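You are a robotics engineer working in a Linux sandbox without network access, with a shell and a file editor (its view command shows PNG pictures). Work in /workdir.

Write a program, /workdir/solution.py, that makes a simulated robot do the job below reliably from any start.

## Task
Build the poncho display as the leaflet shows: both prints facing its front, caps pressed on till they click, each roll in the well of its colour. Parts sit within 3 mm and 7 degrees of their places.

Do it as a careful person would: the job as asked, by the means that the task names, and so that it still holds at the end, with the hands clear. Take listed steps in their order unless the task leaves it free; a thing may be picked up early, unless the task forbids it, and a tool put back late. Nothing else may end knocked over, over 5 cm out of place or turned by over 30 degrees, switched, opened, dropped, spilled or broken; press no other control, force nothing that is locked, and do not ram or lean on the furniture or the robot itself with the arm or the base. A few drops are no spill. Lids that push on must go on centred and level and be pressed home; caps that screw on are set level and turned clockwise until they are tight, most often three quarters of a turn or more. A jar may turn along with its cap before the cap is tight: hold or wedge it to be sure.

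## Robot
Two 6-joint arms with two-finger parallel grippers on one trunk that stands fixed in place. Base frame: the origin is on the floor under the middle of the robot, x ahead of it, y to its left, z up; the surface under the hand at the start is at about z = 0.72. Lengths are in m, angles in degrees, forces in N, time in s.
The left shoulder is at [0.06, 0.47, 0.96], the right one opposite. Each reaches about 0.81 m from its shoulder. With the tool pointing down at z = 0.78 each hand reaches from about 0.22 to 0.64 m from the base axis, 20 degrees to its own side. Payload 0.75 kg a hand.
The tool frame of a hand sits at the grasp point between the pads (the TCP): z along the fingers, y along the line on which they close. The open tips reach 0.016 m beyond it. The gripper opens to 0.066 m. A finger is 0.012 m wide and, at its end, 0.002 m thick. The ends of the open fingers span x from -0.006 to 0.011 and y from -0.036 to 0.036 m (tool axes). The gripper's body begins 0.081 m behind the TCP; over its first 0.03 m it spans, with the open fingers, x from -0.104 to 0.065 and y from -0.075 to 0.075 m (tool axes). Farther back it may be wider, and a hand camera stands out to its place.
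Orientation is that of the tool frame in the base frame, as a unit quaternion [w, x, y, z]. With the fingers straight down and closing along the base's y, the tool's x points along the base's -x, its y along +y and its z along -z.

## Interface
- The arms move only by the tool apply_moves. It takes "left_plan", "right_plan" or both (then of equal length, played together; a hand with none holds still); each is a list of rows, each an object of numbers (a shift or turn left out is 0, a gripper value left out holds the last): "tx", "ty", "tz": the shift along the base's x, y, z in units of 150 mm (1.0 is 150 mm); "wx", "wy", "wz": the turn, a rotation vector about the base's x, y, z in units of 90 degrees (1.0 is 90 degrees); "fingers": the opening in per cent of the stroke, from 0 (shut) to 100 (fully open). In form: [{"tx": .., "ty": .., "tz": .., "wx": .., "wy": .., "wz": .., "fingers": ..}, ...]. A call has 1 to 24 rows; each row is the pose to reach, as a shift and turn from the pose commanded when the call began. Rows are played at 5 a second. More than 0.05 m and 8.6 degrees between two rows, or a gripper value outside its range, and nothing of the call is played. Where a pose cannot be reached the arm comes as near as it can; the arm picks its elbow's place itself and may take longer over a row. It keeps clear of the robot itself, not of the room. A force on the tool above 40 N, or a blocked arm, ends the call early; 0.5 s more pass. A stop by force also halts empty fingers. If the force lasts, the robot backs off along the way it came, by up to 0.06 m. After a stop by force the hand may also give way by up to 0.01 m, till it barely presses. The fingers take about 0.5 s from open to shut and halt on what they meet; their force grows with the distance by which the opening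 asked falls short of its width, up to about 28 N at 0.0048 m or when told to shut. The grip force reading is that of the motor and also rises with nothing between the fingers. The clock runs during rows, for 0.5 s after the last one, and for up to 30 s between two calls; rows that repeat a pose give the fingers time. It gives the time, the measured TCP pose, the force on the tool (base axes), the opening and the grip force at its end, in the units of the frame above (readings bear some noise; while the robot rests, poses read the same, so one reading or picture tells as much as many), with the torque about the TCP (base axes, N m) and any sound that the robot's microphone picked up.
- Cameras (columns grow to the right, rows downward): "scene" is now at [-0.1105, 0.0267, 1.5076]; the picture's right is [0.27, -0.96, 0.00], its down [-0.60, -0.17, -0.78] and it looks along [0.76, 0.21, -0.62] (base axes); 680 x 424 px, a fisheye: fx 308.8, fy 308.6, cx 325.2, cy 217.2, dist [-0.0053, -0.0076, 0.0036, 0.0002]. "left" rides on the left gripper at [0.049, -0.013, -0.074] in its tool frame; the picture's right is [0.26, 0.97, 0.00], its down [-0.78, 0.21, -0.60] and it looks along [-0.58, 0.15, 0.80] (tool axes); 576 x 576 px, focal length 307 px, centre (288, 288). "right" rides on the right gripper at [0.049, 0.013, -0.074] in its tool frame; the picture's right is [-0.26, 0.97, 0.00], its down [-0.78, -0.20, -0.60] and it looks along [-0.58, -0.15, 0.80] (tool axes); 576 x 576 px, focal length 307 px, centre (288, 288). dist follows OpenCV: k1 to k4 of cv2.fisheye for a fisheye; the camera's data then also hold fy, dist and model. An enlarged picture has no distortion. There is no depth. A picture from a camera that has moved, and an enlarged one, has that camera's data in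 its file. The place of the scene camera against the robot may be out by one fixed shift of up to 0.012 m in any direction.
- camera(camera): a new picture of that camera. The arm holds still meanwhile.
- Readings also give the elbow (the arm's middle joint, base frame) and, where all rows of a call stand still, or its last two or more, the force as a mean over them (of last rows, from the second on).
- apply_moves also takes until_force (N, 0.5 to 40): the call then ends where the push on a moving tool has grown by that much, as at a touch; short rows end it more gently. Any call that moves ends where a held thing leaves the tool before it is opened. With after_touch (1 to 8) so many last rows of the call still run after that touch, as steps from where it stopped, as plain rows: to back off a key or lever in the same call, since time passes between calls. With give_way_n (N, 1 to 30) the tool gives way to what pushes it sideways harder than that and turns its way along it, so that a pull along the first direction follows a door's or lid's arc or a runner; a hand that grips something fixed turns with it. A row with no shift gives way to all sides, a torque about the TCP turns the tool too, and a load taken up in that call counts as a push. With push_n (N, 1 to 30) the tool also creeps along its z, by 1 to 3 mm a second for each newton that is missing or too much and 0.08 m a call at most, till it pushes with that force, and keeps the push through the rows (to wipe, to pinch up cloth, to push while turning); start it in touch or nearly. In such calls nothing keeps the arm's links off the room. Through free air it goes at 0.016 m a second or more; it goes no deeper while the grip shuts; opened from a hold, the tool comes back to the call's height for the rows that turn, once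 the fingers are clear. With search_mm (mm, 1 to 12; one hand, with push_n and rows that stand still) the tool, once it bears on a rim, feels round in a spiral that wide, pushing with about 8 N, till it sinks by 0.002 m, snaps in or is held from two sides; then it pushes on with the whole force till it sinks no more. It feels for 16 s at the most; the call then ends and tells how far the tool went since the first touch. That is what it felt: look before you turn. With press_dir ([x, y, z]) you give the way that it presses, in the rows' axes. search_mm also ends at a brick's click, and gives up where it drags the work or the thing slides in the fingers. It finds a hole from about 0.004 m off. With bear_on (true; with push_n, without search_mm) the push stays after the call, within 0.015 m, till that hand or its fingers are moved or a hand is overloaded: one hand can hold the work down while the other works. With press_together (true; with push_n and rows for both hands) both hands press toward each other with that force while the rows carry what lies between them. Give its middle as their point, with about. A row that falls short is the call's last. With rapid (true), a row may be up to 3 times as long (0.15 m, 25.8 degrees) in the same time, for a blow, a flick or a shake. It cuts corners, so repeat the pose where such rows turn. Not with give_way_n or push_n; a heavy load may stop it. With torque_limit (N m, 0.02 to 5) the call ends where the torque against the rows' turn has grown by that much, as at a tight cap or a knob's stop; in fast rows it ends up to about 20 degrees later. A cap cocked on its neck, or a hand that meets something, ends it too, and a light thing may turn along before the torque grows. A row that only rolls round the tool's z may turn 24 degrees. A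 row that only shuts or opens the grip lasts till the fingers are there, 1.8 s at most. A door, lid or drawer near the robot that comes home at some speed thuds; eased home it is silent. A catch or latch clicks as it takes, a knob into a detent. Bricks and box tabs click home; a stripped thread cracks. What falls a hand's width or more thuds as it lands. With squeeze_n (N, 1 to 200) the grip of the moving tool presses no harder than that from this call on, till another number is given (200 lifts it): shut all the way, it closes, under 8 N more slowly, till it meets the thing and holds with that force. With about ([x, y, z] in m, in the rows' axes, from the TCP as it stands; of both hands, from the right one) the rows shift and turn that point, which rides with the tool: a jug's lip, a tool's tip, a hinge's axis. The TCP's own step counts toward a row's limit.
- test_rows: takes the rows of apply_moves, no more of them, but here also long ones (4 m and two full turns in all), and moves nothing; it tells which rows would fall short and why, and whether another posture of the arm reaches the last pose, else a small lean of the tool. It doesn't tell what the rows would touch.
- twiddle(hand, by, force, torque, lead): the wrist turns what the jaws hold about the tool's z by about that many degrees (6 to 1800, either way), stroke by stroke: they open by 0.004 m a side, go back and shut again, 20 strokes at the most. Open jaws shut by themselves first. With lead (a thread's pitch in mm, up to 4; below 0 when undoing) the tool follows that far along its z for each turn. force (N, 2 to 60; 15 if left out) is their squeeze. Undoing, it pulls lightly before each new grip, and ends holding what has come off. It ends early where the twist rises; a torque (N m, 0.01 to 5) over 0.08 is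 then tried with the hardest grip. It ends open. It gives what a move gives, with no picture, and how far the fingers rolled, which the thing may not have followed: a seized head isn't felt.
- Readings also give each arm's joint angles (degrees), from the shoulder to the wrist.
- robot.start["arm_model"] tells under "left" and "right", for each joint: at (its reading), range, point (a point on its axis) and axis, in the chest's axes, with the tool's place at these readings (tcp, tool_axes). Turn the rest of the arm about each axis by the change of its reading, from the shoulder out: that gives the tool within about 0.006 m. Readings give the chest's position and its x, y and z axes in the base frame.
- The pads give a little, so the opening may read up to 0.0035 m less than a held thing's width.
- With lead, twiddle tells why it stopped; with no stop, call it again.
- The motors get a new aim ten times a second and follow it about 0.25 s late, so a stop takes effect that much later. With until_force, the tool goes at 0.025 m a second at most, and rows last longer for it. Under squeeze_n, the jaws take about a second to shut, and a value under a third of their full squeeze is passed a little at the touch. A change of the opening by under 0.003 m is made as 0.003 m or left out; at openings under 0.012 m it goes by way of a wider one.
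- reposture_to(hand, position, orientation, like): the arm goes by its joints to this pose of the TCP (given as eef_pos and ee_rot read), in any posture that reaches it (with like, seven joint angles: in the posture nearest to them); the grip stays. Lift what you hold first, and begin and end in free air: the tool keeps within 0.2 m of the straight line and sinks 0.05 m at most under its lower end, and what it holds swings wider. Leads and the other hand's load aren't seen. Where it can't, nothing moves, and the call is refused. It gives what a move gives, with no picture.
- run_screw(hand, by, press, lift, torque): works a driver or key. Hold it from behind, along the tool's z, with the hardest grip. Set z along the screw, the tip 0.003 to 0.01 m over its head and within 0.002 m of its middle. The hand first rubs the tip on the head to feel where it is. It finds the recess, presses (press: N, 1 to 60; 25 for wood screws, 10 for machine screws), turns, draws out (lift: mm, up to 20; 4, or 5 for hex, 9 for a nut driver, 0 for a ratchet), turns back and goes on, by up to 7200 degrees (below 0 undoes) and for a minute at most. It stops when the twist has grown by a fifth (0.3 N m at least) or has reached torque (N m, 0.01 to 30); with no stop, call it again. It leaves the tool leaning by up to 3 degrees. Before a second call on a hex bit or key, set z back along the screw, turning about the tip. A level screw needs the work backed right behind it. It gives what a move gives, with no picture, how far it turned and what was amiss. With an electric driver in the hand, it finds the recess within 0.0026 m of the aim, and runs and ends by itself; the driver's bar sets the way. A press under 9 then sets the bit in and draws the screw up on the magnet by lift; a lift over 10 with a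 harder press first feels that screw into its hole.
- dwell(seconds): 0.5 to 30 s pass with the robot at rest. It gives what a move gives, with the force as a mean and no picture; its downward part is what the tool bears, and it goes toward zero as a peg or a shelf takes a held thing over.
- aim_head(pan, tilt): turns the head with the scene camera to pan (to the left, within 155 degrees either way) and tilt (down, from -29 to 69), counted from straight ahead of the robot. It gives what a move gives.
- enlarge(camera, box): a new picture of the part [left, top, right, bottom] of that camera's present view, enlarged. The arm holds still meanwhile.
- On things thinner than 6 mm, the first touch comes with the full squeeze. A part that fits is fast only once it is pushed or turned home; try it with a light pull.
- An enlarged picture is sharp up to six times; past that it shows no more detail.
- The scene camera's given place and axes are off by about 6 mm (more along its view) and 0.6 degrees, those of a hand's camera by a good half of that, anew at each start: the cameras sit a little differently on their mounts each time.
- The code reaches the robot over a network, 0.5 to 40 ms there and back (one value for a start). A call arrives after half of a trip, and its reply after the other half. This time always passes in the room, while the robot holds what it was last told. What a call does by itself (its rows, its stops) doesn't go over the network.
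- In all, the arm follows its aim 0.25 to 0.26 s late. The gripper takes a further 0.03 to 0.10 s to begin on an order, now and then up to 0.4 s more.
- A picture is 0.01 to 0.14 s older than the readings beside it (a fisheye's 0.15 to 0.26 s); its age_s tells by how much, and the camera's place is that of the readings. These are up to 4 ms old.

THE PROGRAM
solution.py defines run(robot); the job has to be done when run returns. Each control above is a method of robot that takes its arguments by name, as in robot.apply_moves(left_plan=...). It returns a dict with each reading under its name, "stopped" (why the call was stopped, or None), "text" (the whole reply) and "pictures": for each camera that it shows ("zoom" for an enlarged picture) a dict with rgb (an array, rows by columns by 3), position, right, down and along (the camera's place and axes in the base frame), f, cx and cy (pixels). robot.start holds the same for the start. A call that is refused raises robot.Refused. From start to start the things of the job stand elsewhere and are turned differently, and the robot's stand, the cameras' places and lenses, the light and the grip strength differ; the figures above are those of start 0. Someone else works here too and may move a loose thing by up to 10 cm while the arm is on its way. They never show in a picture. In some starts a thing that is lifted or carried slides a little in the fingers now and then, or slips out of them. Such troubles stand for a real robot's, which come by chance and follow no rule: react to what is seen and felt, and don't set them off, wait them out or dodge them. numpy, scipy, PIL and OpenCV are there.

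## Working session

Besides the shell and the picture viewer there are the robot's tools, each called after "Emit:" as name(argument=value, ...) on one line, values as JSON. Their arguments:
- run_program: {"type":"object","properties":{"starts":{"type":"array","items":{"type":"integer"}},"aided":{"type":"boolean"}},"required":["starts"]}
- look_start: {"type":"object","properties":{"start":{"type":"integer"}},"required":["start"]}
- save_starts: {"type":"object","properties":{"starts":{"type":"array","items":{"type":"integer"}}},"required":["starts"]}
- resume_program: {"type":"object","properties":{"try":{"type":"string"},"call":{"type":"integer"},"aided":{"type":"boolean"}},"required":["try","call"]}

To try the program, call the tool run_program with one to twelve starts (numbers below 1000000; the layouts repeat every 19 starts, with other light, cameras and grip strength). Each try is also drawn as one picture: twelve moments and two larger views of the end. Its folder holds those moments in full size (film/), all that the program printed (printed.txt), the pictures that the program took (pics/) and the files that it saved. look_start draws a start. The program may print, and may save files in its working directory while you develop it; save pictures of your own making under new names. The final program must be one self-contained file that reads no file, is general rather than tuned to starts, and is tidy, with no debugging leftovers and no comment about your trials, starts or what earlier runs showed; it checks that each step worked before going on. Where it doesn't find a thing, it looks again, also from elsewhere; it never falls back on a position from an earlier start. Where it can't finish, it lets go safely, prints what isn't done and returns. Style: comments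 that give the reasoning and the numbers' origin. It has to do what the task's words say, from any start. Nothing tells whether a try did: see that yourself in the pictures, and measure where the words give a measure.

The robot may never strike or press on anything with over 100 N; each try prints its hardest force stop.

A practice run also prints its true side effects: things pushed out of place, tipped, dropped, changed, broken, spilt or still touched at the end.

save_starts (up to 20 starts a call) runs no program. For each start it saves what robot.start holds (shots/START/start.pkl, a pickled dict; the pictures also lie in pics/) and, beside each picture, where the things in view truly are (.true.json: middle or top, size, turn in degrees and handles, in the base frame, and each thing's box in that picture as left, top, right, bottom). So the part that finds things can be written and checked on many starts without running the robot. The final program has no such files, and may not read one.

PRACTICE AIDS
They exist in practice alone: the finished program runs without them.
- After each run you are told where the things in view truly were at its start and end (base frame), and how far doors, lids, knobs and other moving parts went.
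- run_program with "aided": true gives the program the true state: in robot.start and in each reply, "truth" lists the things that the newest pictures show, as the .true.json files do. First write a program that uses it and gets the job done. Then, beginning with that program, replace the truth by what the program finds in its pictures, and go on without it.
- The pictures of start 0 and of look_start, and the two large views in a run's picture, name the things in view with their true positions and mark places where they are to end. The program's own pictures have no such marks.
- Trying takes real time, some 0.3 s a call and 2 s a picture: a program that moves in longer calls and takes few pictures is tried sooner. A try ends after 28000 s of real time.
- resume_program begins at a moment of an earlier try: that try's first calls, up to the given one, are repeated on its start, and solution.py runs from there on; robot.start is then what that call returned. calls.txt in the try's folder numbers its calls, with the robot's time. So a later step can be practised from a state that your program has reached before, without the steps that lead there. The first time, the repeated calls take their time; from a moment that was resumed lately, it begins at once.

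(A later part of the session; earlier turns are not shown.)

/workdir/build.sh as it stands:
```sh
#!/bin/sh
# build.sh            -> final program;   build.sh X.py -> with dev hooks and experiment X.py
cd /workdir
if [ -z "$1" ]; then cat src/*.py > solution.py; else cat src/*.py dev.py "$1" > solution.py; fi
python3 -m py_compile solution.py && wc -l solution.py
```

View /workdir/runs/023_start166/film.png

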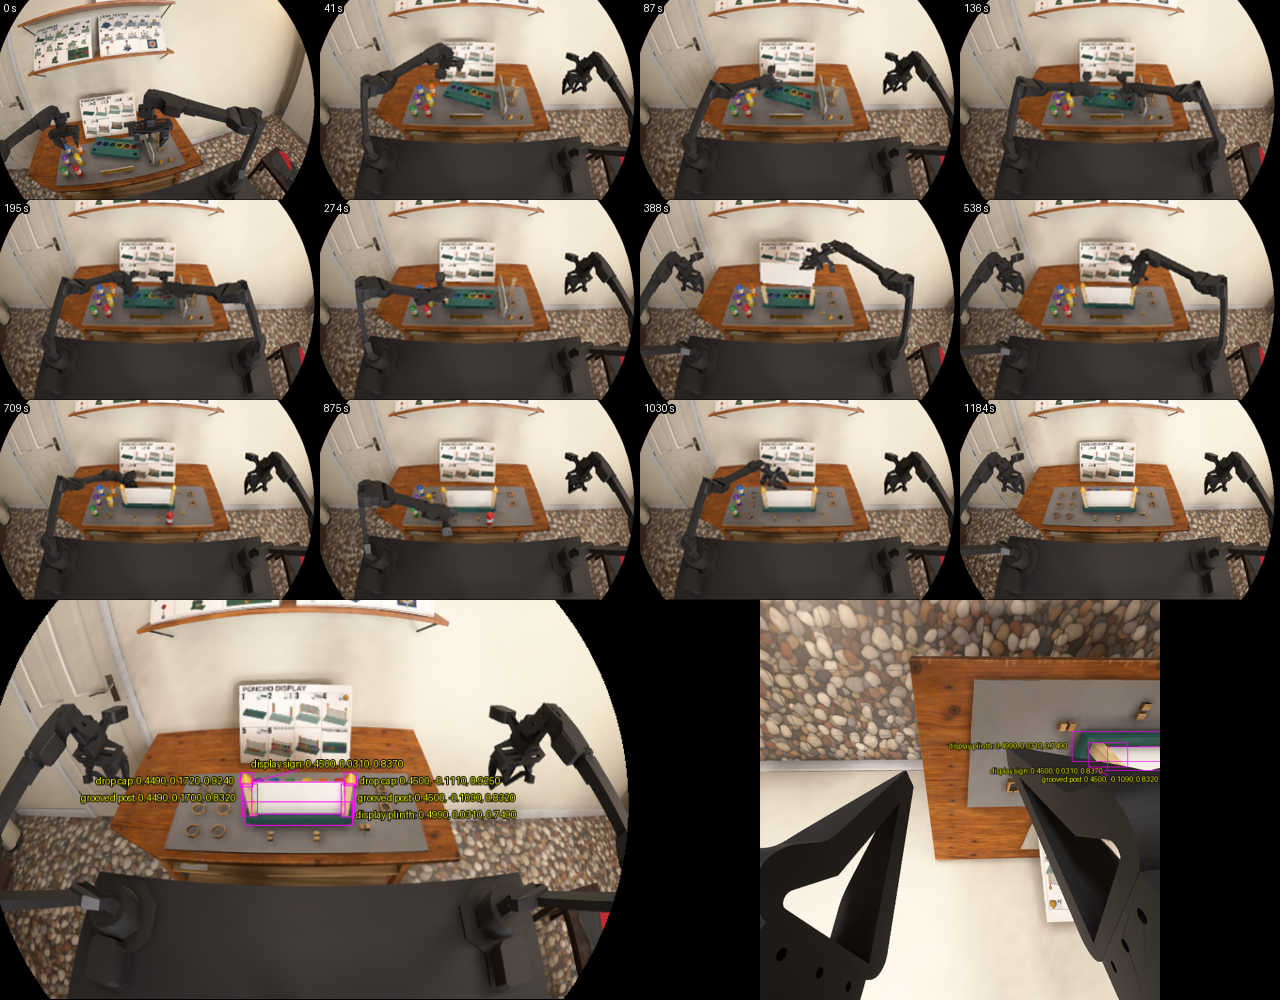

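```bash
cd /workdir; for r in runs/023_*; do echo "== $r"; grep -E "Trouble|FIND|CONFIRM|PRESENT" $r/dev.txt | cut -c1-170 | head -24; done
```

```text
== runs/023_start153
[  6     4s] FIND board at [0.441, 0.032, 0.729] yaw 89 tilt 0 1.8s cpu
[  8     4s] FIND plinth at [0.516, 0.027, 0.769] yaw -91 tilt 0 3.9s cpu
[  9     4s] FIND sign at [0.445, -0.189, 0.729] yaw 179 tilt 0 3.6s cpu
[ 10     4s] FIND red roll at [0.349, 0.273, 0.729] yaw -0 tilt 0 0.5s cpu
[ 11     4s] FIND orange roll at [0.53, 0.269, 0.729] yaw -0 tilt 0 0.4s cpu
[ 12     4s] FIND yellow roll at [0.44, 0.271, 0.729] yaw -0 tilt 0 0.4s cpu
[ 13     4s] FIND green roll at [0.352, 0.362, 0.729] yaw -0 tilt 0 0.4s cpu
[ 14     4s] FIND blue roll at [0.532, 0.359, 0.729] yaw -0 tilt 0 0.4s cpu
[ 15     4s] FIND purple roll at [0.442, 0.361, 0.729] yaw -0 tilt 0 0.5s cpu
[ 16     4s] FIND strip at [0.33, 0.032, 0.729] yaw -91 tilt 0 1.3s cpu
[ 17     4s] CONFIRM post 90 0.4s cpu
[ 17     4s] FIND post at [0.434, -0.271, 0.729] yaw 179 tilt 0 1.7s cpu
[ 18     4s] CONFIRM post 80 0.3s cpu
[ 18     4s] FIND post at [0.52, -0.273, 0.729] yaw 178 tilt 0 1.5s cpu
[ 19     4s] FIND cap at [0.338, -0.324, 0.729] yaw -0 tilt 0 0.5s cpu
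[ 20     4s] FIND cap at [0.349, -0.245, 0.729] yaw 0 tilt 0 0.6s cpu
[ 26    28s] CONFIRM plinth 48 0.1s cpu
[ 30    35s] CONFIRM plinth 91 0.1s cpu
[ 33    39s] CONFIRM plinth 92 0.1s cpu
[ 36    42s] CONFIRM plinth 88 0.1s cpu
[ 42    54s] CONFIRM plinth 90 0.1s cpu
[ 46    61s] CONFIRM plinth 44 0.1s cpu
[ 49    65s] CONFIRM plinth 78 0.1s cpu
[ 52    70s] CONFIRM plinth 91 0.1s cpu
== runs/023_start154
[  6     4s] FIND board at [0.404, 0.022, 0.729] yaw 89 tilt 0 1.8s cpu
[  8     4s] FIND plinth at [0.464, 0.052, 0.769] yaw 84 tilt 0 3.9s cpu
[  9     4s] FIND sign at [0.407, -0.199, 0.729] yaw 179 tilt 0 3.3s cpu
[ 10     4s] FIND red roll at [0.309, 0.263, 0.729] yaw -0 tilt 0 0.4s cpu
[ 11     4s] FIND orange roll at [0.489, 0.26, 0.729] yaw -0 tilt 0 0.5s cpu
[ 12     4s] FIND yellow roll at [0.399, 0.261, 0.729] yaw -0 tilt 0 0.4s cpu
[ 13     4s] FIND green roll at [0.31, 0.352, 0.729] yaw -0 tilt 0 0.5s cpu
[ 14     4s] FIND blue roll at [0.49, 0.35, 0.729] yaw -0 tilt 0 0.4s cpu
[ 15     4s] FIND purple roll at [0.4, 0.351, 0.729] yaw -0 tilt 0 0.4s cpu
[ 16     4s] FIND strip at [0.29, 0.022, 0.729] yaw -91 tilt 0 1.2s cpu
[ 17     4s] CONFIRM post 80 0.4s cpu
[ 17     4s] FIND post at [0.397, -0.281, 0.729] yaw 179 tilt 0 1.7s cpu
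[ 18     4s] CONFIRM post 69 0.4s cpu
[ 18     4s] FIND post at [0.483, -0.282, 0.729] yaw 179 tilt 0 1.6s cpu
[ 19     4s] FIND cap at [0.301, -0.335, 0.729] yaw 0 tilt 0 0.5s cpu
[ 20     4s] FIND cap at [0.315, -0.263, 0.729] yaw 0 tilt 0 0.4s cpu
[ 26    27s] CONFIRM plinth 117 0.1s cpu
[ 30    34s] CONFIRM plinth 86 0.1s cpu
[ 33    39s] CONFIRM plinth 31 0.1s cpu
[ 37    49s] CONFIRM plinth 117 0.1s cpu
[ 39    49s] CONFIRM blue roll 32 0.1s cpu
[ 44    60s] CONFIRM plinth 104 0.1s cpu
[ 48    68s] CONFIRM plinth 94 0.1s cpu
[ 51    72s] CONFIRM plinth 95 0.1s cpu
== runs/023_start157
[  6     5s] FIND board at [0.383, -0.009, 0.729] yaw 90 tilt 0 1.6s cpu
[  8     5s] FIND plinth at [0.434, -0.009, 0.769] yaw -90 tilt 0 3.8s cpu
[  9     5s] FIND sign at [0.391, -0.23, 0.729] yaw -180 tilt 0 3.5s cpu
[ 10     5s] FIND red roll at [0.284, 0.23, 0.729] yaw -0 tilt 0 0.4s cpu
[ 11     5s] FIND orange roll at [0.464, 0.23, 0.729] yaw -0 tilt 0 0.4s cpu
[ 12     5s] FIND yellow roll at [0.374, 0.23, 0.729] yaw -0 tilt 0 0.4s cpu
[ 13     5s] FIND green roll at [0.284, 0.319, 0.729] yaw -0 tilt 0 0.4s cpu
[ 14     5s] FIND blue roll at [0.463, 0.32, 0.729] yaw -0 tilt 0 0.4s cpu
[ 15     5s] FIND purple roll at [0.373, 0.319, 0.729] yaw -0 tilt 0 0.4s cpu
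[ 16     5s] FIND strip at [0.27, -0.012, 0.729] yaw -90 tilt 0 1.2s cpu
[ 17     5s] CONFIRM post 84 0.3s cpu
[ 17     5s] FIND post at [0.382, -0.312, 0.729] yaw 180 tilt 0 1.6s cpu
[ 18     5s] CONFIRM post 78 0.3s cpu
[ 18     5s] FIND post at [0.467, -0.312, 0.729] yaw 180 tilt 0 1.4s cpu
[ 19     5s] FIND cap at [0.287, -0.368, 0.729] yaw 0 tilt 0 0.5s cpu
[ 20     5s] FIND cap at [0.286, -0.298, 0.729] yaw 0 tilt 0 0.4s cpu
[ 26    27s] CONFIRM plinth 108 0.1s cpu
[ 29    33s] CONFIRM plinth 123 0.1s cpu
[ 32    38s] CONFIRM plinth 122 0.1s cpu
[ 35    41s] CONFIRM plinth 122 0.1s cpu
[ 41    52s] CONFIRM plinth 122 0.1s cpu
[ 45    59s] CONFIRM plinth 91 0.1s cpu
[ 48    63s] CONFIRM plinth 83 0.1s cpu
[ 51    67s] CONFIRM plinth 122 0.1s cpu
== runs/023_start158
[  6     4s] FIND board at [0.393, 0.014, 0.729] yaw 90 tilt 0 1.7s cpu
[  8     4s] FIND plinth at [0.489, 0.042, 0.769] yaw 104 tilt 0 3.7s cpu
[  9     4s] FIND sign at [0.399, -0.205, 0.729] yaw 180 tilt 0 3.0s cpu
[ 10     4s] FIND red roll at [0.294, 0.255, 0.729] yaw 0 tilt 0 0.4s cpu
[ 11     4s] FIND orange roll at [0.474, 0.254, 0.729] yaw 0 tilt 0 0.4s cpu
[ 12     4s] FIND yellow roll at [0.384, 0.254, 0.729] yaw 0 tilt 0 0.4s cpu
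[ 13     4s] FIND green roll at [0.295, 0.343, 0.729] yaw 0 tilt 0 0.5s cpu
[ 14     4s] FIND blue roll at [0.475, 0.343, 0.729] yaw 0 tilt 0 0.5s cpu
[ 15     4s] FIND purple roll at [0.385, 0.343, 0.729] yaw 0 tilt 0 0.4s cpu
[ 16     4s] FIND strip at [0.279, 0.013, 0.729] yaw -90 tilt 0 1.3s cpu
[ 17     4s] CONFIRM post 71 0.3s cpu
[ 17     4s] FIND post at [0.475, -0.287, 0.729] yaw 180 tilt 0 1.7s cpu
[ 18     4s] CONFIRM post 74 0.3s cpu
[ 18     4s] FIND post at [0.39, -0.287, 0.729] yaw 180 tilt 0 1.5s cpu
[ 19     4s] FIND cap at [0.294, -0.343, 0.729] yaw -0 tilt 0 0.4s cpu
[ 20     4s] FIND cap at [0.294, -0.273, 0.729] yaw -0 tilt 0 0.3s cpu
[ 26    26s] CONFIRM plinth 121 0.1s cpu
[ 29    33s] CONFIRM plinth 107 0.1s cpu
[ 32    37s] CONFIRM plinth 116 0.1s cpu
[ 35    41s] CONFIRM plinth 120 0.1s cpu
[ 41    53s] CONFIRM plinth 119 0.1s cpu
[ 44    59s] CONFIRM plinth 25 0.1s cpu
[ 47    63s] CONFIRM plinth 92 0.1s cpu
[ 50    66s] CONFIRM plinth 119 0.1s cpu
== runs/023_start160
[  6     5s] FIND board at [0.494, 0.009, 0.729] yaw 91 tilt 0 2.0s cpu
[  8     5s] FIND plinth at [0.55, 0.01, 0.769] yaw -90 tilt 0 4.0s cpu
[  9     5s] FIND sign at [0.506, -0.211, 0.729] yaw -180 tilt 0 3.0s cpu
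[ 10     5s] FIND red roll at [0.4, 0.249, 0.729] yaw -0 tilt 0 0.4s cpu
[ 12     5s] FIND orange roll at [0.58, 0.25, 0.729] yaw -0 tilt 0 0.7s cpu
[ 13     5s] FIND yellow roll at [0.49, 0.249, 0.729] yaw -0 tilt 0 0.4s cpu
[ 14     5s] FIND green roll at [0.4, 0.338, 0.729] yaw -0 tilt 0 0.4s cpu
[ 15     5s] FIND blue roll at [0.58, 0.339, 0.729] yaw -0 tilt 0 0.4s cpu
[ 16     5s] FIND purple roll at [0.49, 0.339, 0.729] yaw -0 tilt 0 0.4s cpu
[ 17     5s] FIND strip at [0.386, 0.008, 0.729] yaw -90 tilt 0 1.2s cpu
[ 18     5s] CONFIRM post 76 0.3s cpu
[ 18     5s] FIND post at [0.583, -0.292, 0.729] yaw 180 tilt 0 1.5s cpu
[ 19     5s] CONFIRM post 80 0.4s cpu
[ 19     5s] FIND post at [0.499, -0.293, 0.729] yaw 180 tilt 0 1.5s cpu
[ 20     5s] FIND cap at [0.414, -0.351, 0.729] yaw 0 tilt 0 0.4s cpu
[ 21     5s] FIND cap at [0.403, -0.279, 0.729] yaw 0 tilt 0 0.5s cpu
[ 27    27s] CONFIRM plinth 122 0.1s cpu
[ 30    33s] CONFIRM plinth 59 0.1s cpu
[ 33    36s] CONFIRM plinth 111 0.1s cpu
[ 36    40s] CONFIRM plinth 110 0.1s cpu
[ 42    52s] CONFIRM plinth 122 0.1s cpu
[ 45    58s] CONFIRM plinth 50 0.1s cpu
[ 48    62s] CONFIRM plinth 106 0.1s cpu
[ 51    65s] CONFIRM plinth 107 0.1s cpu
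== runs/023_start161
[  6     4s] FIND board at [0.392, 0.016, 0.729] yaw 89 tilt 0 1.9s cpu
[  8     4s] FIND plinth at [0.443, 0.015, 0.769] yaw -91 tilt 0 4.2s cpu
[  9     4s] FIND sign at [0.394, -0.205, 0.729] yaw 179 tilt 0 3.2s cpu
[ 10     4s] FIND red roll at [0.299, 0.257, 0.729] yaw 0 tilt 0 0.4s cpu
[ 11     4s] FIND orange roll at [0.479, 0.253, 0.729] yaw -0 tilt 0 0.5s cpu
[ 12     4s] FIND yellow roll at [0.389, 0.255, 0.729] yaw -0 tilt 0 0.4s cpu
[ 13     4s] FIND green roll at [0.301, 0.347, 0.729] yaw -0 tilt 0 0.4s cpu
[ 14     4s] FIND blue roll at [0.481, 0.343, 0.729] yaw 0 tilt 0 0.4s cpu
[ 15     4s] FIND purple roll at [0.391, 0.345, 0.729] yaw -0 tilt 0 0.4s cpu
[ 16     4s] FIND strip at [0.278, 0.017, 0.729] yaw -91 tilt 0 1.2s cpu
[ 17     4s] CONFIRM post 87 0.4s cpu
[ 17     4s] FIND post at [0.383, -0.287, 0.729] yaw 178 tilt 0 1.7s cpu
[ 18     4s] CONFIRM post 81 0.3s cpu
[ 18     4s] FIND post at [0.468, -0.289, 0.729] yaw 179 tilt 0 1.5s cpu
[ 19     4s] FIND cap at [0.296, -0.264, 0.729] yaw 0 tilt 0 0.4s cpu
[ 20     4s] FIND cap at [0.287, -0.341, 0.729] yaw 0 tilt 0 0.5s cpu
[ 26    28s] CONFIRM plinth 111 0.1s cpu
[ 30    35s] CONFIRM plinth 85 0.1s cpu
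[ 35    49s] CONFIRM plinth 113 0.1s cpu
[ 38    53s] CONFIRM plinth 112 0.1s cpu
[ 43    62s] CONFIRM plinth 114 0.1s cpu
[ 46    68s] CONFIRM plinth 36 0.1s cpu
[ 49    71s] CONFIRM plinth 91 0.1s cpu
[ 52    74s] CONFIRM plinth 111 0.1s cpu
== runs/023_start162
[  6     4s] FIND board at [0.389, 0.057, 0.729] yaw 88 tilt 0 1.9s cpu
[  8     4s] FIND plinth at [0.414, 0.043, 0.769] yaw -91 tilt 0 3.9s cpu
[  9     4s] FIND sign at [0.39, -0.163, 0.729] yaw 178 tilt 0 3.2s cpu
[ 10     4s] FIND red roll at [0.298, 0.3, 0.729] yaw -0 tilt 0 0.5s cpu
[ 11     4s] FIND orange roll at [0.477, 0.295, 0.729] yaw -0 tilt 0 0.4s cpu
[ 12     4s] FIND yellow roll at [0.387, 0.297, 0.729] yaw 0 tilt 0 0.4s cpu
[ 13     4s] FIND green roll at [0.299, 0.388, 0.729] yaw -0 tilt 0 0.5s cpu
[ 14     4s] FIND blue roll at [0.479, 0.383, 0.729] yaw -0 tilt 0 0.4s cpu
[ 15     4s] FIND purple roll at [0.389, 0.386, 0.729] yaw -0 tilt 0 0.4s cpu
[ 16     4s] FIND strip at [0.276, 0.059, 0.729] yaw -91 tilt 0 1.1s cpu
[ 17     4s] CONFIRM post 85 0.4s cpu
[ 17     4s] FIND post at [0.379, -0.245, 0.729] yaw 178 tilt 0 1.8s cpu
[ 18     4s] CONFIRM post 71 0.4s cpu
[ 18     4s] FIND post at [0.464, -0.247, 0.729] yaw 178 tilt 0 1.8s cpu
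[ 19     4s] FIND cap at [0.282, -0.298, 0.729] yaw -0 tilt 0 0.4s cpu
[ 20     4s] FIND cap at [0.278, -0.219, 0.729] yaw 0 tilt 0 0.5s cpu
[ 26    27s] CONFIRM plinth 121 0.1s cpu
[ 30    35s] CONFIRM plinth 92 0.1s cpu
[ 33    40s] CONFIRM plinth 33 0.1s cpu
[ 36    44s] CONFIRM plinth 122 0.1s cpu
[ 42    55s] CONFIRM plinth 105 0.1s cpu
[ 45    61s] CONFIRM plinth 122 0.1s cpu
[ 48    64s] CONFIRM plinth 123 0.1s cpu
[ 51    68s] CONFIRM plinth 123 0.1s cpu
== runs/023_start165
[  6     4s] FIND board at [0.402, -0.011, 0.729] yaw 89 tilt 0 1.6s cpu
[  8     4s] FIND plinth at [0.453, -0.012, 0.769] yaw -91 tilt 0 4.2s cpu
[  9     4s] FIND sign at [0.403, -0.232, 0.729] yaw 179 tilt 0 3.5s cpu
[ 10     4s] FIND red roll at [0.309, 0.23, 0.729] yaw -0 tilt 0 0.5s cpu
[ 12     4s] FIND orange roll at [0.488, 0.226, 0.729] yaw -0 tilt 0 0.8s cpu
[ 13     4s] FIND yellow roll at [0.399, 0.228, 0.729] yaw 0 tilt 0 0.5s cpu
[ 14     4s] FIND green roll at [0.311, 0.32, 0.729] yaw -0 tilt 0 0.4s cpu
[ 15     4s] FIND blue roll at [0.491, 0.316, 0.729] yaw 0 tilt 0 0.3s cpu
[ 16     4s] FIND purple roll at [0.4, 0.318, 0.729] yaw -0 tilt 0 0.4s cpu
[ 17     4s] FIND strip at [0.288, -0.01, 0.729] yaw -91 tilt 0 1.1s cpu
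[ 18     4s] CONFIRM post 90 0.4s cpu
[ 18     4s] FIND post at [0.392, -0.314, 0.729] yaw 178 tilt 0 1.6s cpu
[ 19     4s] CONFIRM post 79 0.3s cpu
[ 19     4s] FIND post at [0.478, -0.316, 0.729] yaw 179 tilt 0 1.5s cpu
[ 20     4s] FIND cap at [0.288, -0.344, 0.729] yaw 0 tilt 0 0.4s cpu
[ 21     4s] FIND cap at [0.297, -0.297, 0.729] yaw -0 tilt 0 0.5s cpu
[ 27    28s] CONFIRM plinth 109 0.1s cpu
[ 30    34s] CONFIRM plinth 29 0.1s cpu
[ 34    44s] CONFIRM plinth 109 0.1s cpu
[ 37    48s] CONFIRM plinth 108 0.1s cpu
[ 43    60s] CONFIRM plinth 105 0.1s cpu
[ 47    68s] CONFIRM plinth 77 0.1s cpu
[ 50    72s] CONFIRM plinth 77 0.1s cpu
[ 53    76s] CONFIRM plinth 100 0.1s cpu
== runs/023_start166
[  6     4s] FIND board at [0.484, 0.042, 0.729] yaw 90 tilt 0 2.0s cpu
[  8     4s] FIND plinth at [0.549, 0.027, 0.769] yaw 70 tilt 0 4.1s cpu
[  9     4s] FIND sign at [0.49, -0.178, 0.729] yaw 180 tilt 0 3.9s cpu
[ 10     4s] FIND red roll at [0.389, 0.283, 0.729] yaw 0 tilt 0 0.4s cpu
[ 11     4s] FIND orange roll at [0.569, 0.282, 0.729] yaw 0 tilt 0 0.6s cpu
[ 12     4s] FIND yellow roll at [0.479, 0.282, 0.729] yaw 0 tilt 0 0.4s cpu
[ 13     4s] FIND green roll at [0.39, 0.373, 0.729] yaw 0 tilt 0 0.4s cpu
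[ 14     4s] FIND blue roll at [0.57, 0.372, 0.729] yaw -0 tilt 0 0.5s cpu
[ 15     4s] FIND purple roll at [0.48, 0.372, 0.729] yaw 0 tilt 0 0.5s cpu
[ 16     4s] FIND strip at [0.372, 0.043, 0.729] yaw -90 tilt 0 1.3s cpu
[ 17     4s] CONFIRM post 90 0.4s cpu
[ 17     4s] FIND post at [0.481, -0.259, 0.729] yaw 179 tilt 0 1.8s cpu
[ 18     4s] CONFIRM post 75 0.3s cpu
[ 18     4s] FIND post at [0.566, -0.259, 0.729] yaw 179 tilt 0 1.6s cpu
[ 19     4s] FIND cap at [0.371, -0.293, 0.729] yaw 0 tilt 0 0.4s cpu
[ 20     4s] FIND cap at [0.372, -0.227, 0.729] yaw -0 tilt 0 0.5s cpu
[ 26    28s] CONFIRM plinth 113 0.1s cpu
[ 29    35s] CONFIRM plinth 47 0.1s cpu
[ 32    38s] CONFIRM plinth 107 0.1s cpu
[ 35    42s] CONFIRM plinth 114 0.1s cpu
[ 41    54s] CONFIRM plinth 109 0.1s cpu
[ 45    62s] CONFIRM plinth 69 0.1s cpu
[ 48    66s] CONFIRM plinth 83 0.1s cpu
[ 52    73s] CONFIRM plinth 113 0.1s cpu
== runs/023_start167
[  6     4s] FIND board at [0.388, 0.01, 0.729] yaw 91 tilt 0 1.7s cpu
[  8     4s] FIND plinth at [0.453, -0.026, 0.769] yaw -87 tilt 1 4.1s cpu
[  9     4s] FIND sign at [0.389, -0.228, 0.729] yaw -180 tilt 0 3.5s cpu
[ 10     4s] FIND red roll at [0.283, 0.229, 0.729] yaw 0 tilt 0 0.4s cpu
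[ 11     4s] FIND orange roll at [0.463, 0.23, 0.729] yaw -0 tilt 0 0.4s cpu
[ 12     4s] FIND yellow roll at [0.373, 0.228, 0.729] yaw 0 tilt 0 0.5s cpu
[ 13     4s] FIND green roll at [0.282, 0.317, 0.729] yaw 0 tilt 0 0.5s cpu
[ 14     4s] FIND blue roll at [0.462, 0.319, 0.729] yaw -0 tilt 0 0.5s cpu
[ 15     4s] FIND purple roll at [0.371, 0.317, 0.729] yaw -0 tilt 0 0.4s cpu
[ 16     4s] FIND strip at [0.268, -0.015, 0.729] yaw -89 tilt 0 1.2s cpu
[ 17     4s] CONFIRM post 85 0.4s cpu
[ 17     4s] FIND post at [0.381, -0.315, 0.729] yaw -180 tilt 0 1.9s cpu
[ 18     4s] CONFIRM post 80 0.3s cpu
[ 18     4s] FIND post at [0.467, -0.315, 0.729] yaw -180 tilt 0 1.5s cpu
[ 19     4s] FIND cap at [0.287, -0.372, 0.729] yaw 0 tilt 0 0.4s cpu
[ 20     4s] FIND cap at [0.277, -0.292, 0.729] yaw 0 tilt 0 0.6s cpu
[ 26    28s] CONFIRM plinth 97 0.1s cpu
[ 30    35s] CONFIRM plinth 80 0.1s cpu
[ 33    39s] CONFIRM plinth 105 0.1s cpu
[ 37    50s] CONFIRM plinth 116 0.1s cpu
[ 42    60s] CONFIRM plinth 116 0.1s cpu
[ 46    67s] CONFIRM plinth 86 0.1s cpu
[ 49    72s] CONFIRM plinth 24 0.1s cpu
[ 52    76s] CONFIRM plinth 116 0.1s cpu
== runs/023_start170
[  6     5s] FIND board at [0.49, -0.11, 0.729] yaw 90 tilt 0 2.1s cpu
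[  8     5s] FIND plinth at [0.603, -0.076, 0.769] yaw -94 tilt 0 4.1s cpu
[  9     5s] FIND sign at [0.498, -0.33, 0.729] yaw 180 tilt 0 3.6s cpu
[ 10     5s] FIND red roll at [0.392, 0.131, 0.729] yaw 0 tilt 0 0.4s cpu
[ 12     5s] FIND orange roll at [0.572, 0.131, 0.729] yaw -0 tilt 0 0.7s cpu
[ 13     5s] FIND yellow roll at [0.482, 0.13, 0.729] yaw -0 tilt 0 0.4s cpu
[ 14     5s] FIND green roll at [0.392, 0.22, 0.729] yaw 0 tilt 0 0.4s cpu
[ 15     5s] FIND blue roll at [0.571, 0.22, 0.729] yaw -0 tilt 0 0.4s cpu
[ 16     5s] FIND purple roll at [0.482, 0.22, 0.729] yaw -0 tilt 0 0.4s cpu
[ 17     5s] FIND strip at [0.377, -0.111, 0.729] yaw -90 tilt 0 1.2s cpu
[ 18     5s] CONFIRM post 84 0.4s cpu
[ 18     5s] FIND post at [0.488, -0.412, 0.729] yaw 180 tilt 0 1.5s cpu
[ 19     5s] CONFIRM post 86 0.3s cpu
[ 19     5s] FIND post at [0.574, -0.412, 0.729] yaw 180 tilt 0 1.5s cpu
[ 20     5s] FIND cap at [0.391, -0.456, 0.729] yaw -0 tilt 0 0.4s cpu
[ 21     5s] FIND cap at [0.393, -0.397, 0.729] yaw -0 tilt 0 0.5s cpu
[ 27    29s] CONFIRM plinth 88 0.1s cpu
[ 31    37s] CONFIRM plinth 109 0.1s cpu
[ 34    40s] CONFIRM plinth 101 0.1s cpu
[ 39    54s] CONFIRM plinth 80 0.1s cpu
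[ 45    66s] CONFIRM plinth 82 0.1s cpu
[ 49    73s] CONFIRM plinth 107 0.1s cpu
[ 52    77s] CONFIRM plinth 106 0.1s cpu
[ 56    84s] CONFIRM plinth 71 0.1s cpu
== runs/023_start185
[  6     4s] FIND board at [0.504, 0.036, 0.729] yaw 90 tilt 0 1.9s cpu
[  8     4s] FIND plinth at [0.57, 0.022, 0.769] yaw 70 tilt 0 4.3s cpu
[  9     4s] FIND sign at [0.514, -0.183, 0.729] yaw -180 tilt 0 3.4s cpu
[ 10     4s] FIND red roll at [0.407, 0.277, 0.729] yaw 0 tilt 0 0.4s cpu
[ 12     4s] FIND orange roll at [0.586, 0.277, 0.729] yaw 0 tilt 0 0.8s cpu
[ 13     4s] FIND yellow roll at [0.497, 0.276, 0.729] yaw 0 tilt 0 0.4s cpu
[ 14     4s] FIND green roll at [0.407, 0.366, 0.729] yaw 0 tilt 0 0.4s cpu
[ 15     4s] FIND blue roll at [0.586, 0.366, 0.729] yaw 0 tilt 0 0.5s cpu
[ 16     4s] FIND purple roll at [0.497, 0.366, 0.729] yaw 0 tilt 0 0.5s cpu
[ 17     4s] FIND strip at [0.392, 0.036, 0.729] yaw -90 tilt 0 1.2s cpu
[ 18     4s] CONFIRM post 83 0.4s cpu
[ 18     4s] FIND post at [0.504, -0.265, 0.729] yaw 180 tilt 0 1.7s cpu
[ 19     4s] CONFIRM post 68 0.4s cpu
[ 19     4s] FIND post at [0.59, -0.264, 0.729] yaw -180 tilt 0 1.5s cpu
[ 20     4s] FIND cap at [0.395, -0.3, 0.729] yaw 0 tilt 0 0.5s cpu
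[ 21     4s] FIND cap at [0.395, -0.234, 0.729] yaw 0 tilt 0 0.5s cpu
[ 27    28s] CONFIRM plinth 117 0.1s cpu
[ 30    34s] CONFIRM plinth 61 0.1s cpu
[ 33    38s] CONFIRM plinth 105 0.1s cpu
[ 36    41s] CONFIRM plinth 109 0.1s cpu
[ 42    53s] CONFIRM plinth 115 0.1s cpu
[ 46    62s] CONFIRM plinth 66 0.1s cpu
[ 49    65s] CONFIRM plinth 87 0.1s cpu
[ 53    72s] CONFIRM plinth 115 0.1s cpu
```

```bash
cd /workdir; cat src/i_fitting.py
```

```text
# ------------------------------------------------------------------- fitting parts together

@dataclass
class Tuck:
    """A way into a close fit: tipped, a part's low corner finds the hole and then its walls.

    The walls hold the part while it is set upright, so the arm needs to be true only to 2 mm.
    All but the last two figures are pairs, for the part's x and y."""
    corner: np.ndarray              # of the foot
    tilt: np.ndarray                # degrees by which the top leans that way
    inset: np.ndarray               # how far short of the wall the corner comes down
    beyond: np.ndarray              # how far past the wall the soft arm is then sent
    sink: float                     # how far below the rim it is sent meanwhile
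    hover: float                    # how far above the rim it starts

    def pose(self, height, across=(-1, -1), tipped=(1, 1)):
        """The part against the rim: across runs from the inset (-1) to beyond the wall (1)."""
        side = np.multiply(across, np.where(np.greater(across, 0), self.beyond, self.inset))
        x, y = np.radians(self.tilt * tipped)
        return pose(spin([-y, x, 0]), np.r_[self.corner + side, height]) @ shift(*-self.corner)

    def poses(self):
        """One for each row: down, then to the wall and upright, first in x and then in y."""
        state, rows = np.array([self.hover, -1, -1, 1, 1]), []

        def go(count, **changes):
            end = np.array([changes.get(name, value) for name, value in zip(('z', 'x', 'y', 'tip_x', 'tip_y'), state)])
            rows.extend(np.linspace(state, end, count + 1)[1:])
            state[:] = end

        go(round((self.hover + self.sink) / 0.002), z=-self.sink)
        for axis, tilt in zip('xy', self.tilt):
            if tilt:
                go(5, **{axis: 1})
                go(int(abs(tilt) / 1.6) + 3, **{'tip_' + axis: 0})
        go(4, z=-self.sink - 0.003, x=0.3, y=0.3)
        return np.array([self.pose(row[0], row[1:3], row[3:]) for row in rows])


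def mirrored(corner, tilt, inset, beyond, sink, hover=7):
    """The tuck toward each corner; lengths are given in millimetres."""
    signs = itertools.product(*[(1, -1) if each else (1,) for each in tilt])
    return [Tuck(np.multiply(corner, sign) * MM, np.multiply(tilt, sign), np.multiply(inset, sign) * MM,
                 np.multiply(beyond, sign) * MM, sink * MM, hover * MM) for sign in signs]


TUCKS = {
    POST: mirrored((11, 11), (10, 10), (3, 3), (3.5, 3.5), 4.5),
    # The sign starts clear of the pegs, and 5 degrees keep its other corner so; the posts give way to it.
    SIGN: mirrored((136, 0), (5, 0), (3, 0), (2, 0), 8, hover=15),
    STRIP: mirrored((100, 2.5), (1, 15), (2, 1.8), (3, 4.5), 3),
    ROLL: mirrored((19, 0), (8, 0), (3, 0), (3.5, 0), 5) + mirrored((0, 19), (0, 8), (0, 3), (0, 3.5), 5),
}
# Where the hand cannot get lower, these may be let go so far above their seats and slide down.
# The second figure is the height that costs as much as a slight strain.
RELEASES = {ROLL: (np.array([0, 0.012]), 0.008), SIGN: (np.linspace(0, 0.06, 5), 0.025)}


def berth_in_hole(part, rim, depth, turns):
    """The berth in a hole, from the part's pose with its foot at the rim."""
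    heights, scale = RELEASES.get(part.shape, (np.zeros(1), 1))
    seats = (shift(z=heights - depth)[:, None] @ rim @ turns).reshape(-1, 4, 4)
    return Berth(seats, rim[2, 3] + TUCKS[part.shape][0].hover + 0.007, np.repeat((heights / scale) ** 2, len(turns)))


def presses():
    """Tool poses in a cap's frame in which the ends of both fingers bear on its cone."""
    (wide, low), (narrow, high) = CAP_OUTLINE[1:3]
    flank, leans = (wide - narrow) / (high - low), np.array([0, 10, 20, 30] * 2)
    # A pad cuts the cone in a hyperbola; the finger's end touches that where their slopes agree.
    slope = flank * np.tan(leans * DEG)
    x = -ASTRIDE / 2 * slope / np.sqrt(1 - slope ** 2)
    z = low + (wide - np.hypot(x, ASTRIDE / 2)) / flank
    return shift(x, 0, z) @ attitude(0, leans, np.arange(8) > 3) @ shift(-0.0025, 0, -TIP), (leans / 15) ** 2


ASTRIDE = 0.018     # the jaws' opening for pressing on a cap's cone
UNCLICKED = 0.0015  # a cap that has found the peg rests this far above its seat
DOWN = np.array([0, 0, -1.0])


class Fitter(Handler):
    """Puts held parts into their holes and onto their pegs."""

    def tucks_for(self, part, rim):
        """The tucks that the hand and the part have room for, the easiest first."""
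        arm, tucks, grip = self.holder(part), TUCKS[part.shape], inverse(part.local)
        frames = np.array([rim @ tuck.pose(0, (0, 0)) for tuck in tucks])
        joints, span = joints_for(arm.hand, frames @ grip)
        obstacles = self.planner.obstacles(but=part)
        costs = strain(joints, span) + beyond(-arm_gaps(arm.hand, joints, arm.width, obstacles), -0.012, 0.003)
        if part.shape is SIGN:
            # A touch at the end that is nearer to the grip would add to the twist of its weight.
            costs += [1.5 * (tuck.corner[0] * grip[0, 3] > 0) for tuck in tucks]
        else:
            others = [(solid, 0) for other in self.scene.parts[1:] if other.known and other is not part
                      for solid in other.solids()]
            costs += beyond(-gaps(frames, part.shape.solids, others), -0.008, 0.002)
        return [tucks[k] for k in np.argsort(costs) if costs[k] < costs.min() + 3] or tucks

    @staticmethod
    def foot_in(frame, part):
        corners = part.shape.solids[0].corners
        return carry(inverse(frame) @ part.world(), corners[corners[:, 2] < MM])

    def height_over(self, part, frame):
        """Of the highest point of a part's foot over the origin of a frame."""
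        return self.foot_in(frame, part)[:, 2].max()

    def hover(self, part, rim, tuck, targets):
        """Holds a part where a tuck starts, and does so again if it is not where it was believed."""
        for _ in range(3):
            self.move_part(part, [rim() @ tuck.pose(tuck.hover + above) for above in (0.005, 0)], free=False)
            believed = self.foot_in(rim(), part)
            # One that has slid down unseen stands on something, which keeps the hand up.
            if believed[:, 2].min() > tuck.hover + 0.0055 or self.measure(part, targets) > 0.012:
                raise Trouble(f'the {part.name} has slid in the fingers')
            if np.abs(self.foot_in(rim(), part) - believed).max() < 0.003:
                return
            self.move_part(part, [shift(z=0.008) @ part.world()], free=False)

    def tuck_in(self, part, rim, depth, targets):
        """Puts a held part into its hole; rim() gives its upright pose with the foot at the rim."""
        arm, tucks = self.holder(part), self.tucks_for(part, rim())
        for attempt in range(4):
            tuck = tucks[attempt // 2 % len(tucks)]
            self.hover(part, rim, tuck, targets)
            arm.run(arm.path_through(rim() @ tuck.poses() @ inverse(part.local)))
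            if part.shape in PLATES:
                # With one end on the rim, a plate turns in the fingers and the arm cannot tell.
                self.measure(part, targets)
            if part.shape is STRIP and -0.002 <= self.height_over(part, rim()) < 0.005:
                # It has missed the slot's end: slid to and fro, it drops in.
                self.rock(part, rim() @ shift(z=-0.003), (0.006, 0.0025), 1.5)
                self.measure(part, targets)
            if self.height_over(part, rim()) < -0.002 and self.push_home(part, rim, depth, targets):
                return
            lift = tuck.hover + 0.005 - self.foot_in(rim(), part)[:, 2].min()
            self.move_part(part, [shift(z=lift) @ part.world()], free=False)
        raise Trouble(f'the {part.name} does not go in')

    def push_home(self, part, rim, depth, targets):
        """Tells whether a part that seems to have entered its hole goes far enough down to be let go."""
        # How far the hand can follow it depends on the grip as it is by now.
        berth = berth_in_hole(part, rim(), depth, AS_IT_IS[None])
        costs = self.planner.costs(self.holder(part), part, berth, inverse(part.local)[None])[:, 0]
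        depth = rim()[2, 3] - berth.seats[costs.argmin() if np.isfinite(costs.min()) else -1][2, 3]
        # A short push first: a long one on a part that stands on the rim would twist it out of the grip.
        if not self.push_down(part, rim() @ shift(z=-min(depth, 0.008))):
            return False
        for _ in range(2):
            self.push_down(part, rim() @ shift(z=-depth))
            self.measure(part, targets)
            if not 0.003 < self.height_over(part, rim()) + depth < depth - 0.004:
                break
        return self.height_over(part, rim()) + depth < max(0.004, 0.25 * depth)

    def push_down(self, part, seat):
        """Slides a part down its hole to a seat, rocking it if it sticks."""
        self.move_part(part, [shift(z=-0.002) @ seat], 0.2, free=False)
        for force in (3, 6):
            if self.height_over(part, seat) >= 0.0025:
                self.rock(part, shift(z=-0.002) @ seat, (0.003, 0.003), force)
        return self.height_over(part, seat) < 0.003

    def rock(self, part, frame, reach, force):
        """Leads a part twice round a pose, out to a reach in its x and y and back, pressing it down."""
        arm, angles = self.holder(part), np.linspace(0, 4 * np.pi, 20)
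        swell = np.sin(angles / 4)
        frames = frame @ shift(reach[0] * swell * np.cos(angles), reach[1] * swell * np.sin(angles))
        arm.run(arm.path_through(frames @ inverse(part.local)), forces=np.outer(np.minimum(2 * swell, 1), force * DOWN))

    def set_on_peg(self, cap, post, spot):
        """Pecks for the peg: a cap that misses it stops some 6 mm higher than one that finds it.

        Sliding it about would not help, as the post's top would go along within its play."""
        aside = np.array([(0, 0), (0, 0), (0, 0), (1, 0), (-1, 0), (0, 1), (0, -1), (0, 0)]) * 1.5 * MM
        for attempt, (x, y) in enumerate(aside):
            def over(height):
                return post.world() @ spot @ shift(x, y, height)

            self.move_part(cap, [over(PEG_HIGH + 0.012)], free=False)
            if attempt % 2 == 0:
                self.move_part(cap, [over(PEG_HIGH + 0.005)], 0.1, free=False)
                self.measure(cap, [post], [over(0)[:3, 3]])
            self.move_part(cap, [over(PEG_HIGH + 0.0015)], 0.1, free=False)
            self.move_part(cap, [over(0.001)], 0.05, free=False)
            if self.height_over(cap, over(0)) < 0.0055:
                # The cap may have slid in the fingers instead.
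                self.measure(cap, [post], [over(0)[:3, 3]])
            if self.height_over(cap, over(0)) < 0.0055 or self.has_clicked():
                return self.let_go(cap, post.world() @ spot @ shift(z=UNCLICKED), post)
        raise Trouble('the cap does not find the peg')

    def has_clicked(self):
        return any(word in arm.heard for arm in self.scene.arms for word in ('snap', 'click'))

    def forget_sounds(self):
        for arm in self.scene.arms:
            arm.heard = ''

    def press_on(self, cap):
        """Presses a cap home. That takes some 12 N, about what would slide it through a grip."""
        (tools, liking), choices = presses(), []
        berth = Berth(cap.world() @ ALL_ROUND, cap.world()[2, 3] + 0.025, kind='rest')
        for arm in self.scene.arms:
            poses = berth.seats[:, None] @ tools
            way = np.abs(arm.joints_for(poses) - arm.joints.true()).max(-1)
            costs = self.planner.costs(arm, cap, berth, tools) + liking + way
            choices.append((costs.min(), arm, poses.reshape(-1, 4, 4)[costs.argmin()]))
        cost, arm, tool = min(choices, key=lambda choice: choice[0])
        if np.isinf(cost):
            raise Trouble('no hand can press on the cap')
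        self.travel(arm, arm.joints_for(tool @ shift(z=-BACK)), CAP.opening)
        views = self.views_of(arm, cap.corners())
        self.locate([cap.parent] if cap.parent else [], views)
        self.check(cap, views, WOBBLED)
        tool = shift(*(cap.world() - berth.seats[0])[:3, 3]) @ tool
        arm.glide([shift(z=0.015) @ tool], opening=ASTRIDE)
        arm.glide([tool], 0.15, free=False)
        goal, force = arm.joints_for(tool), 0
        # It clicks a millimetre short of its seat. Fingers that sink by 8 mm have slid off the cone.
        while force < (15 if self.has_clicked() else 22) and arm.tool.world()[2, 3] > tool[2, 3] - 0.008:
            arm.run([goal] * 3, forces=np.outer(force + np.arange(1, 4), DOWN))
            force += 3
        # The jaws open as the push ends, or the robot would take the cap for a thing that it has lost.
        with suppress(Trouble):
            arm.run([goal] * 3, ASTRIDE + 0.004, np.outer((0.5 * force, 0.15 * force, 0), DOWN))
        arm.glide([shift(z=0.035) @ tool], 0.3, CAP.opening, free=False)
```

```bash
cd /workdir; for r in 154 165 167; do echo "== $r"; n=$(grep -n "left the tool" runs/023_start$r/dev.txt | head -1 | cut -d: -f1); sed -n "$((n-12)),$((n+8))p" runs/023_start$r/dev.txt | cut -c1-210; done
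```

```text
== 154
[267   416s] CONFIRM cap 55 0.3s cpu
[267   416s] SITS cap True [-0.5 -0.1  1.1  0.2 -0.3 15. ] 0.0s cpu
[268   419s]    r move 2.8s to [0.38, -0.156, 0.995] err [-0.1 -0.4 -0.2] dq [ 0.02  0.18 -0.23 -0.1   0.4  -0.26] w=54.3 F=[10.6, 11.2, 1.9]
[270   419s]    fit v106 s post n=56 share=0.94 d=[ 0.  -0.   0.   0.1 -0.   0. ] 0.1s
[270   419s]    fit v105 r post n=40 share=0.96 d=[ 0.   0.2 -0.   0.1 -0.  -0. ] 0.1s
[270   419s] CONFIRM post 43 0.2s cpu
[270   419s]    fit v106 s cap n=89 share=0.93 d=[ 0.1  0.2 -0.1 -0.1  0.1 -0. ] 0.0s
[270   419s]    fit v105 r cap n=66 share=0.90 d=[-0.1 -0.  -0.1 -0.1 -0.   0. ] 0.0s
[270   419s] CONFIRM cap 64 0.1s cpu
[271   421s]    r move 2.4s to [0.38, -0.156, 0.96] err [-0.1 -0.   0.3] dq [-0.04  0.04 -0.13  0.11  0.2  -0.  ] w=18.4 F=[0.4, 2.4, 4.0]
[272   423s]    r move 1.8s to [0.38, -0.156, 0.945] err [ 0.4 -0.7  0.5] dq [-0.14 -0.   -0.09  0.09  0.18 -0.06] w=18.6 F=[0.3, -0.2, 5.3]
[273   425s]    r push [ 0.  0. -3.] err [ 0.5 -0.3 -0.6] w=18.6 F=[3.5, 3.2, 11.8]
[274   426s]    text: apply_moves ['stopped in row 2 (right hand): the held thing left the tool; the commanded pose is now the measured one'] 
[275   427s]    reposture left 0.7s moved [0. 0. 0.]
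[276   427s]    reposture right 0.7s moved [-0.2 -0.1  0.1]
[276   427s] TROUBLE  np.arange(1, 4), DOWN))
    ~~~~~~~^^^^^^^^^^^^^^^^^^^^^^^^^^^^^^^^^^^^^^^^^^^^^^^^^^^^^^^^^^^^
  File "solution.py", line 2699, in _run2
    r = _run(self, rows, opening, forces)
  File "solution.py", line 971, in run
    return self.play(tool_at(self.hand, np.array(commands + commands[-1:])), opening)
== 165
[194   345s]    fit v99 l cap n=63 share=0.96 d=[ 0.1 -0.2  0.1 -0.  -0.1  0. ] 0.0s
[194   345s] CONFIRM cap 55 0.1s cpu
[194   345s] SITS cap True [ -0.2   0.1   1.4   0.2  -0.4 105. ] 0.0s cpu
[195   348s]    l move 2.9s to [0.5, 0.145, 0.994] err [ 0.  -0.4  2.5] dq [ 0.04 -0.03 -0.41 -0.02  0.31 -0.26] w=54.2 F=[-0.5, 1.3, -6.4]
[197   348s]    fit v102 s post n=57 share=0.98 d=[ 0.1  0.1 -0.1 -0.  -0.  -0.4] 0.1s
[197   348s]    fit v101 l post n=38 share=1.00 d=[-0.1 -0.7  0.1 -0.   0.   0.1] 0.1s
[197   348s] CONFIRM post 28 0.2s cpu
[197   348s]    fit v102 s cap n=88 share=0.83 d=[ 0.1  0.  -0.1 -0.1 -0.   0. ] 0.0s
[197   348s]    fit v101 l cap n=64 share=0.94 d=[-0.2  0.  -0.2  0.1  0.   0. ] 0.0s
[197   348s] CONFIRM cap 57 0.1s cpu
[198   350s]    l move 2.4s to [0.504, 0.138, 0.959] err [-0.1  0.4 -1.4] dq [-0.01  0.08  0.11 -0.03 -0.03 -0.12] w=18.2 F=[2.8, -2.2, 4.0]
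[199   352s]    l move 2.1s to [0.504, 0.138, 0.944] err [ 0.6 -1.3  0.1] dq [-0.01  0.11 -0.18  0.24 -0.15 -0.32] w=18.5 F=[-2.4, 1.1, 3.7]
[200   354s]    text: apply_moves ['stopped in row 4 (left hand): the held thing left the tool; the commanded pose is now the measured one'] 
[201   355s]    reposture left 0.8s moved [ 0.2 -0.2  0.1]
[202   356s]    reposture right 0.7s moved [0. 0. 0.]
[202   356s] TROUBLE + np.arange(1, 4), DOWN))
    ~~~~~~~^^^^^^^^^^^^^^^^^^^^^^^^^^^^^^^^^^^^^^^^^^^^^^^^^^^^^^^^^^^^
  File "solution.py", line 2699, in _run2
    r = _run(self, rows, opening, forces)
  File "solution.py", line 971, in run
    return self.play(tool_at(self.hand, np.array(commands + commands[-1:])), opening)
== 167
[315   484s]    r move 2.2s to [0.482, -0.152, 0.994] err [ 0.5 -0.7 -0.9] dq [-0.1  -0.06  0.29  0.02 -0.28 -0.08] w=54.5 F=[-9.6, -6.9, -4.1]
[317   484s]    fit v121 r post n=70 share=0.96 d=[-0.   0.1 -0.   0.   0.2  0. ] 0.1s
[317   484s]    fit v122 s post n=56 share=1.00 d=[-0.  -0.   0.  -0.1 -0.2  0. ] 0.1s
[317   484s] CONFIRM post 60 0.2s cpu
[317   484s]    fit v122 s cap n=89 share=0.83 d=[-0.1 -0.   0.2  0.1  0.1  0. ] 0.0s
[317   484s]    fit v121 r cap n=75 share=0.93 d=[ 0.3 -0.1 -0.1 -0.1  0.   0. ] 0.0s
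[317   484s] CONFIRM cap 62 0.1s cpu
[318   486s]    r move 2.3s to [0.484, -0.143, 0.96] err [ 1.  -2.7  0.4] dq [-0.27 -0.3   0.44 -0.06 -0.26 -0.02] w=18.2 F=[2.4, 2.6, 5.6]
[319   488s]    r move 2.2s to [0.484, -0.143, 0.945] err [-0.2 -0.5  0.3] dq [-0.11 -0.11  0.14  0.21 -0.01 -0.43] w=18.2 F=[-10.1, -7.4, 0.6]
[320   490s]    r push [ 0.  0. -3.] err [ 1.5 -1.   0.1] w=18.2 F=[-11.0, -7.3, 2.7]
[321   491s]    r push [ 0.  0. -6.] err [-0.4 -2.3  0. ] w=18.2 F=[6.1, 4.6, 4.7]
[322   493s]    r push [ 0.  0. -9.] err [ 2.  -1.  -1.4] w=18.2 F=[-8.5, -5.7, 11.5]
[323   494s]    text: apply_moves ['stopped in row 4 (right hand): the held thing left the tool; the commanded pose is now the measured one'] 
[324   495s]    reposture left 0.8s moved [0.  0.1 0. ]
[324   495s]    text: reposture_to ['heard: snap'] None
[325   496s]    reposture right 0.7s moved [-0.9 -0.8  0. ]
[325   496s] TROUBLE  np.arange(1, 4), DOWN))
    ~~~~~~~^^^^^^^^^^^^^^^^^^^^^^^^^^^^^^^^^^^^^^^^^^^^^^^^^^^^^^^^^^^^
  File "solution.py", line 2699, in _run2
    r = _run(self, rows, opening, forces)
  File "solution.py", line 971, in run
```

```bash
cd /workdir; ./build.sh; sed -n 1,60p solution.py; grep -nE "open\(|pickle|truth|imwrite|\.save\(|print\(|TODO|trial|start [0-9]|layout" solution.py; python3 -m pyflakes solution.py 2>&1 | head; awk 'length>125' solution.py | wc -l; cp solution.py final_023.py
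```

```text
2640 solution.py
"""Builds the poncho display in the leaflet's order: posts, sign, caps, strip, rolls.

The arms are soft and their readings are degrees off, while the fits have half a millimetre of
play. So one Kalman filter holds the errors of the arms and cameras together with the poses of
all parts, and is fed by matching the parts' edges in the pictures. A planner picks hand and
grip for each part, and sets a part down for a new grip where no single grip will do.

Lengths are in metres. Poses are 4 x 4 matrices; a small change of pose is a twist, a shift
followed by a rotation vector. Angles are in radians, but for the turn_* helpers and leans.
"""
import itertools
from contextlib import contextmanager, suppress
from dataclasses import dataclass, field
from functools import cached_property, partial

import cv2
import numpy as np
from scipy.optimize import linear_sum_assignment
from scipy.sparse.csgraph import dijkstra
from scipy.spatial import ConvexHull
from scipy.spatial.transform import Rotation

MM = 0.001
DEG = np.pi / 180


class Trouble(Exception):
    """A step did not work out; the text says what was seen or felt."""


# ---------------------------------------------------------------------------------- poses

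def spin(vector):
    vector = np.asarray(vector, float)
    return Rotation.from_rotvec(vector.reshape(-1, 3)).as_matrix().reshape(vector.shape + (3,))


def pose(rotation, place):
    rotation, place = np.asarray(rotation, float), np.asarray(place, float)
    result = np.zeros(np.broadcast_shapes(rotation.shape[:-2], place.shape[:-1]) + (4, 4))
    result[..., :3, :3], result[..., :3, 3], result[..., 3, 3] = rotation, place, 1
    return result


def shift(x=0.0, y=0.0, z=0.0):
    return pose(np.eye(3), np.stack(np.broadcast_arrays(x, y, z), -1))


def turn(axis, degrees):
    return pose(spin(np.multiply.outer(np.radians(degrees), axis)), np.zeros(3))


def turn_x(degrees):
    return turn((1, 0, 0), degrees)


def turn_y(degrees):
    return turn((0, 1, 0), degrees)


1014:# How far from the truth a search leaves a part; it tells nothing about height and tilt.
1229:    def turn_to_print(self, view, part):
1286:                turned = self.turn_to_print(view, part) if shape in PLATES else 0
2600:                print(f'{task.__name__}: {trouble}')
2636:        print('Not in place: ' + ', '.join(undone) if undone else 'The display is built.')
python3.13: No module named pyflakes
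0
```

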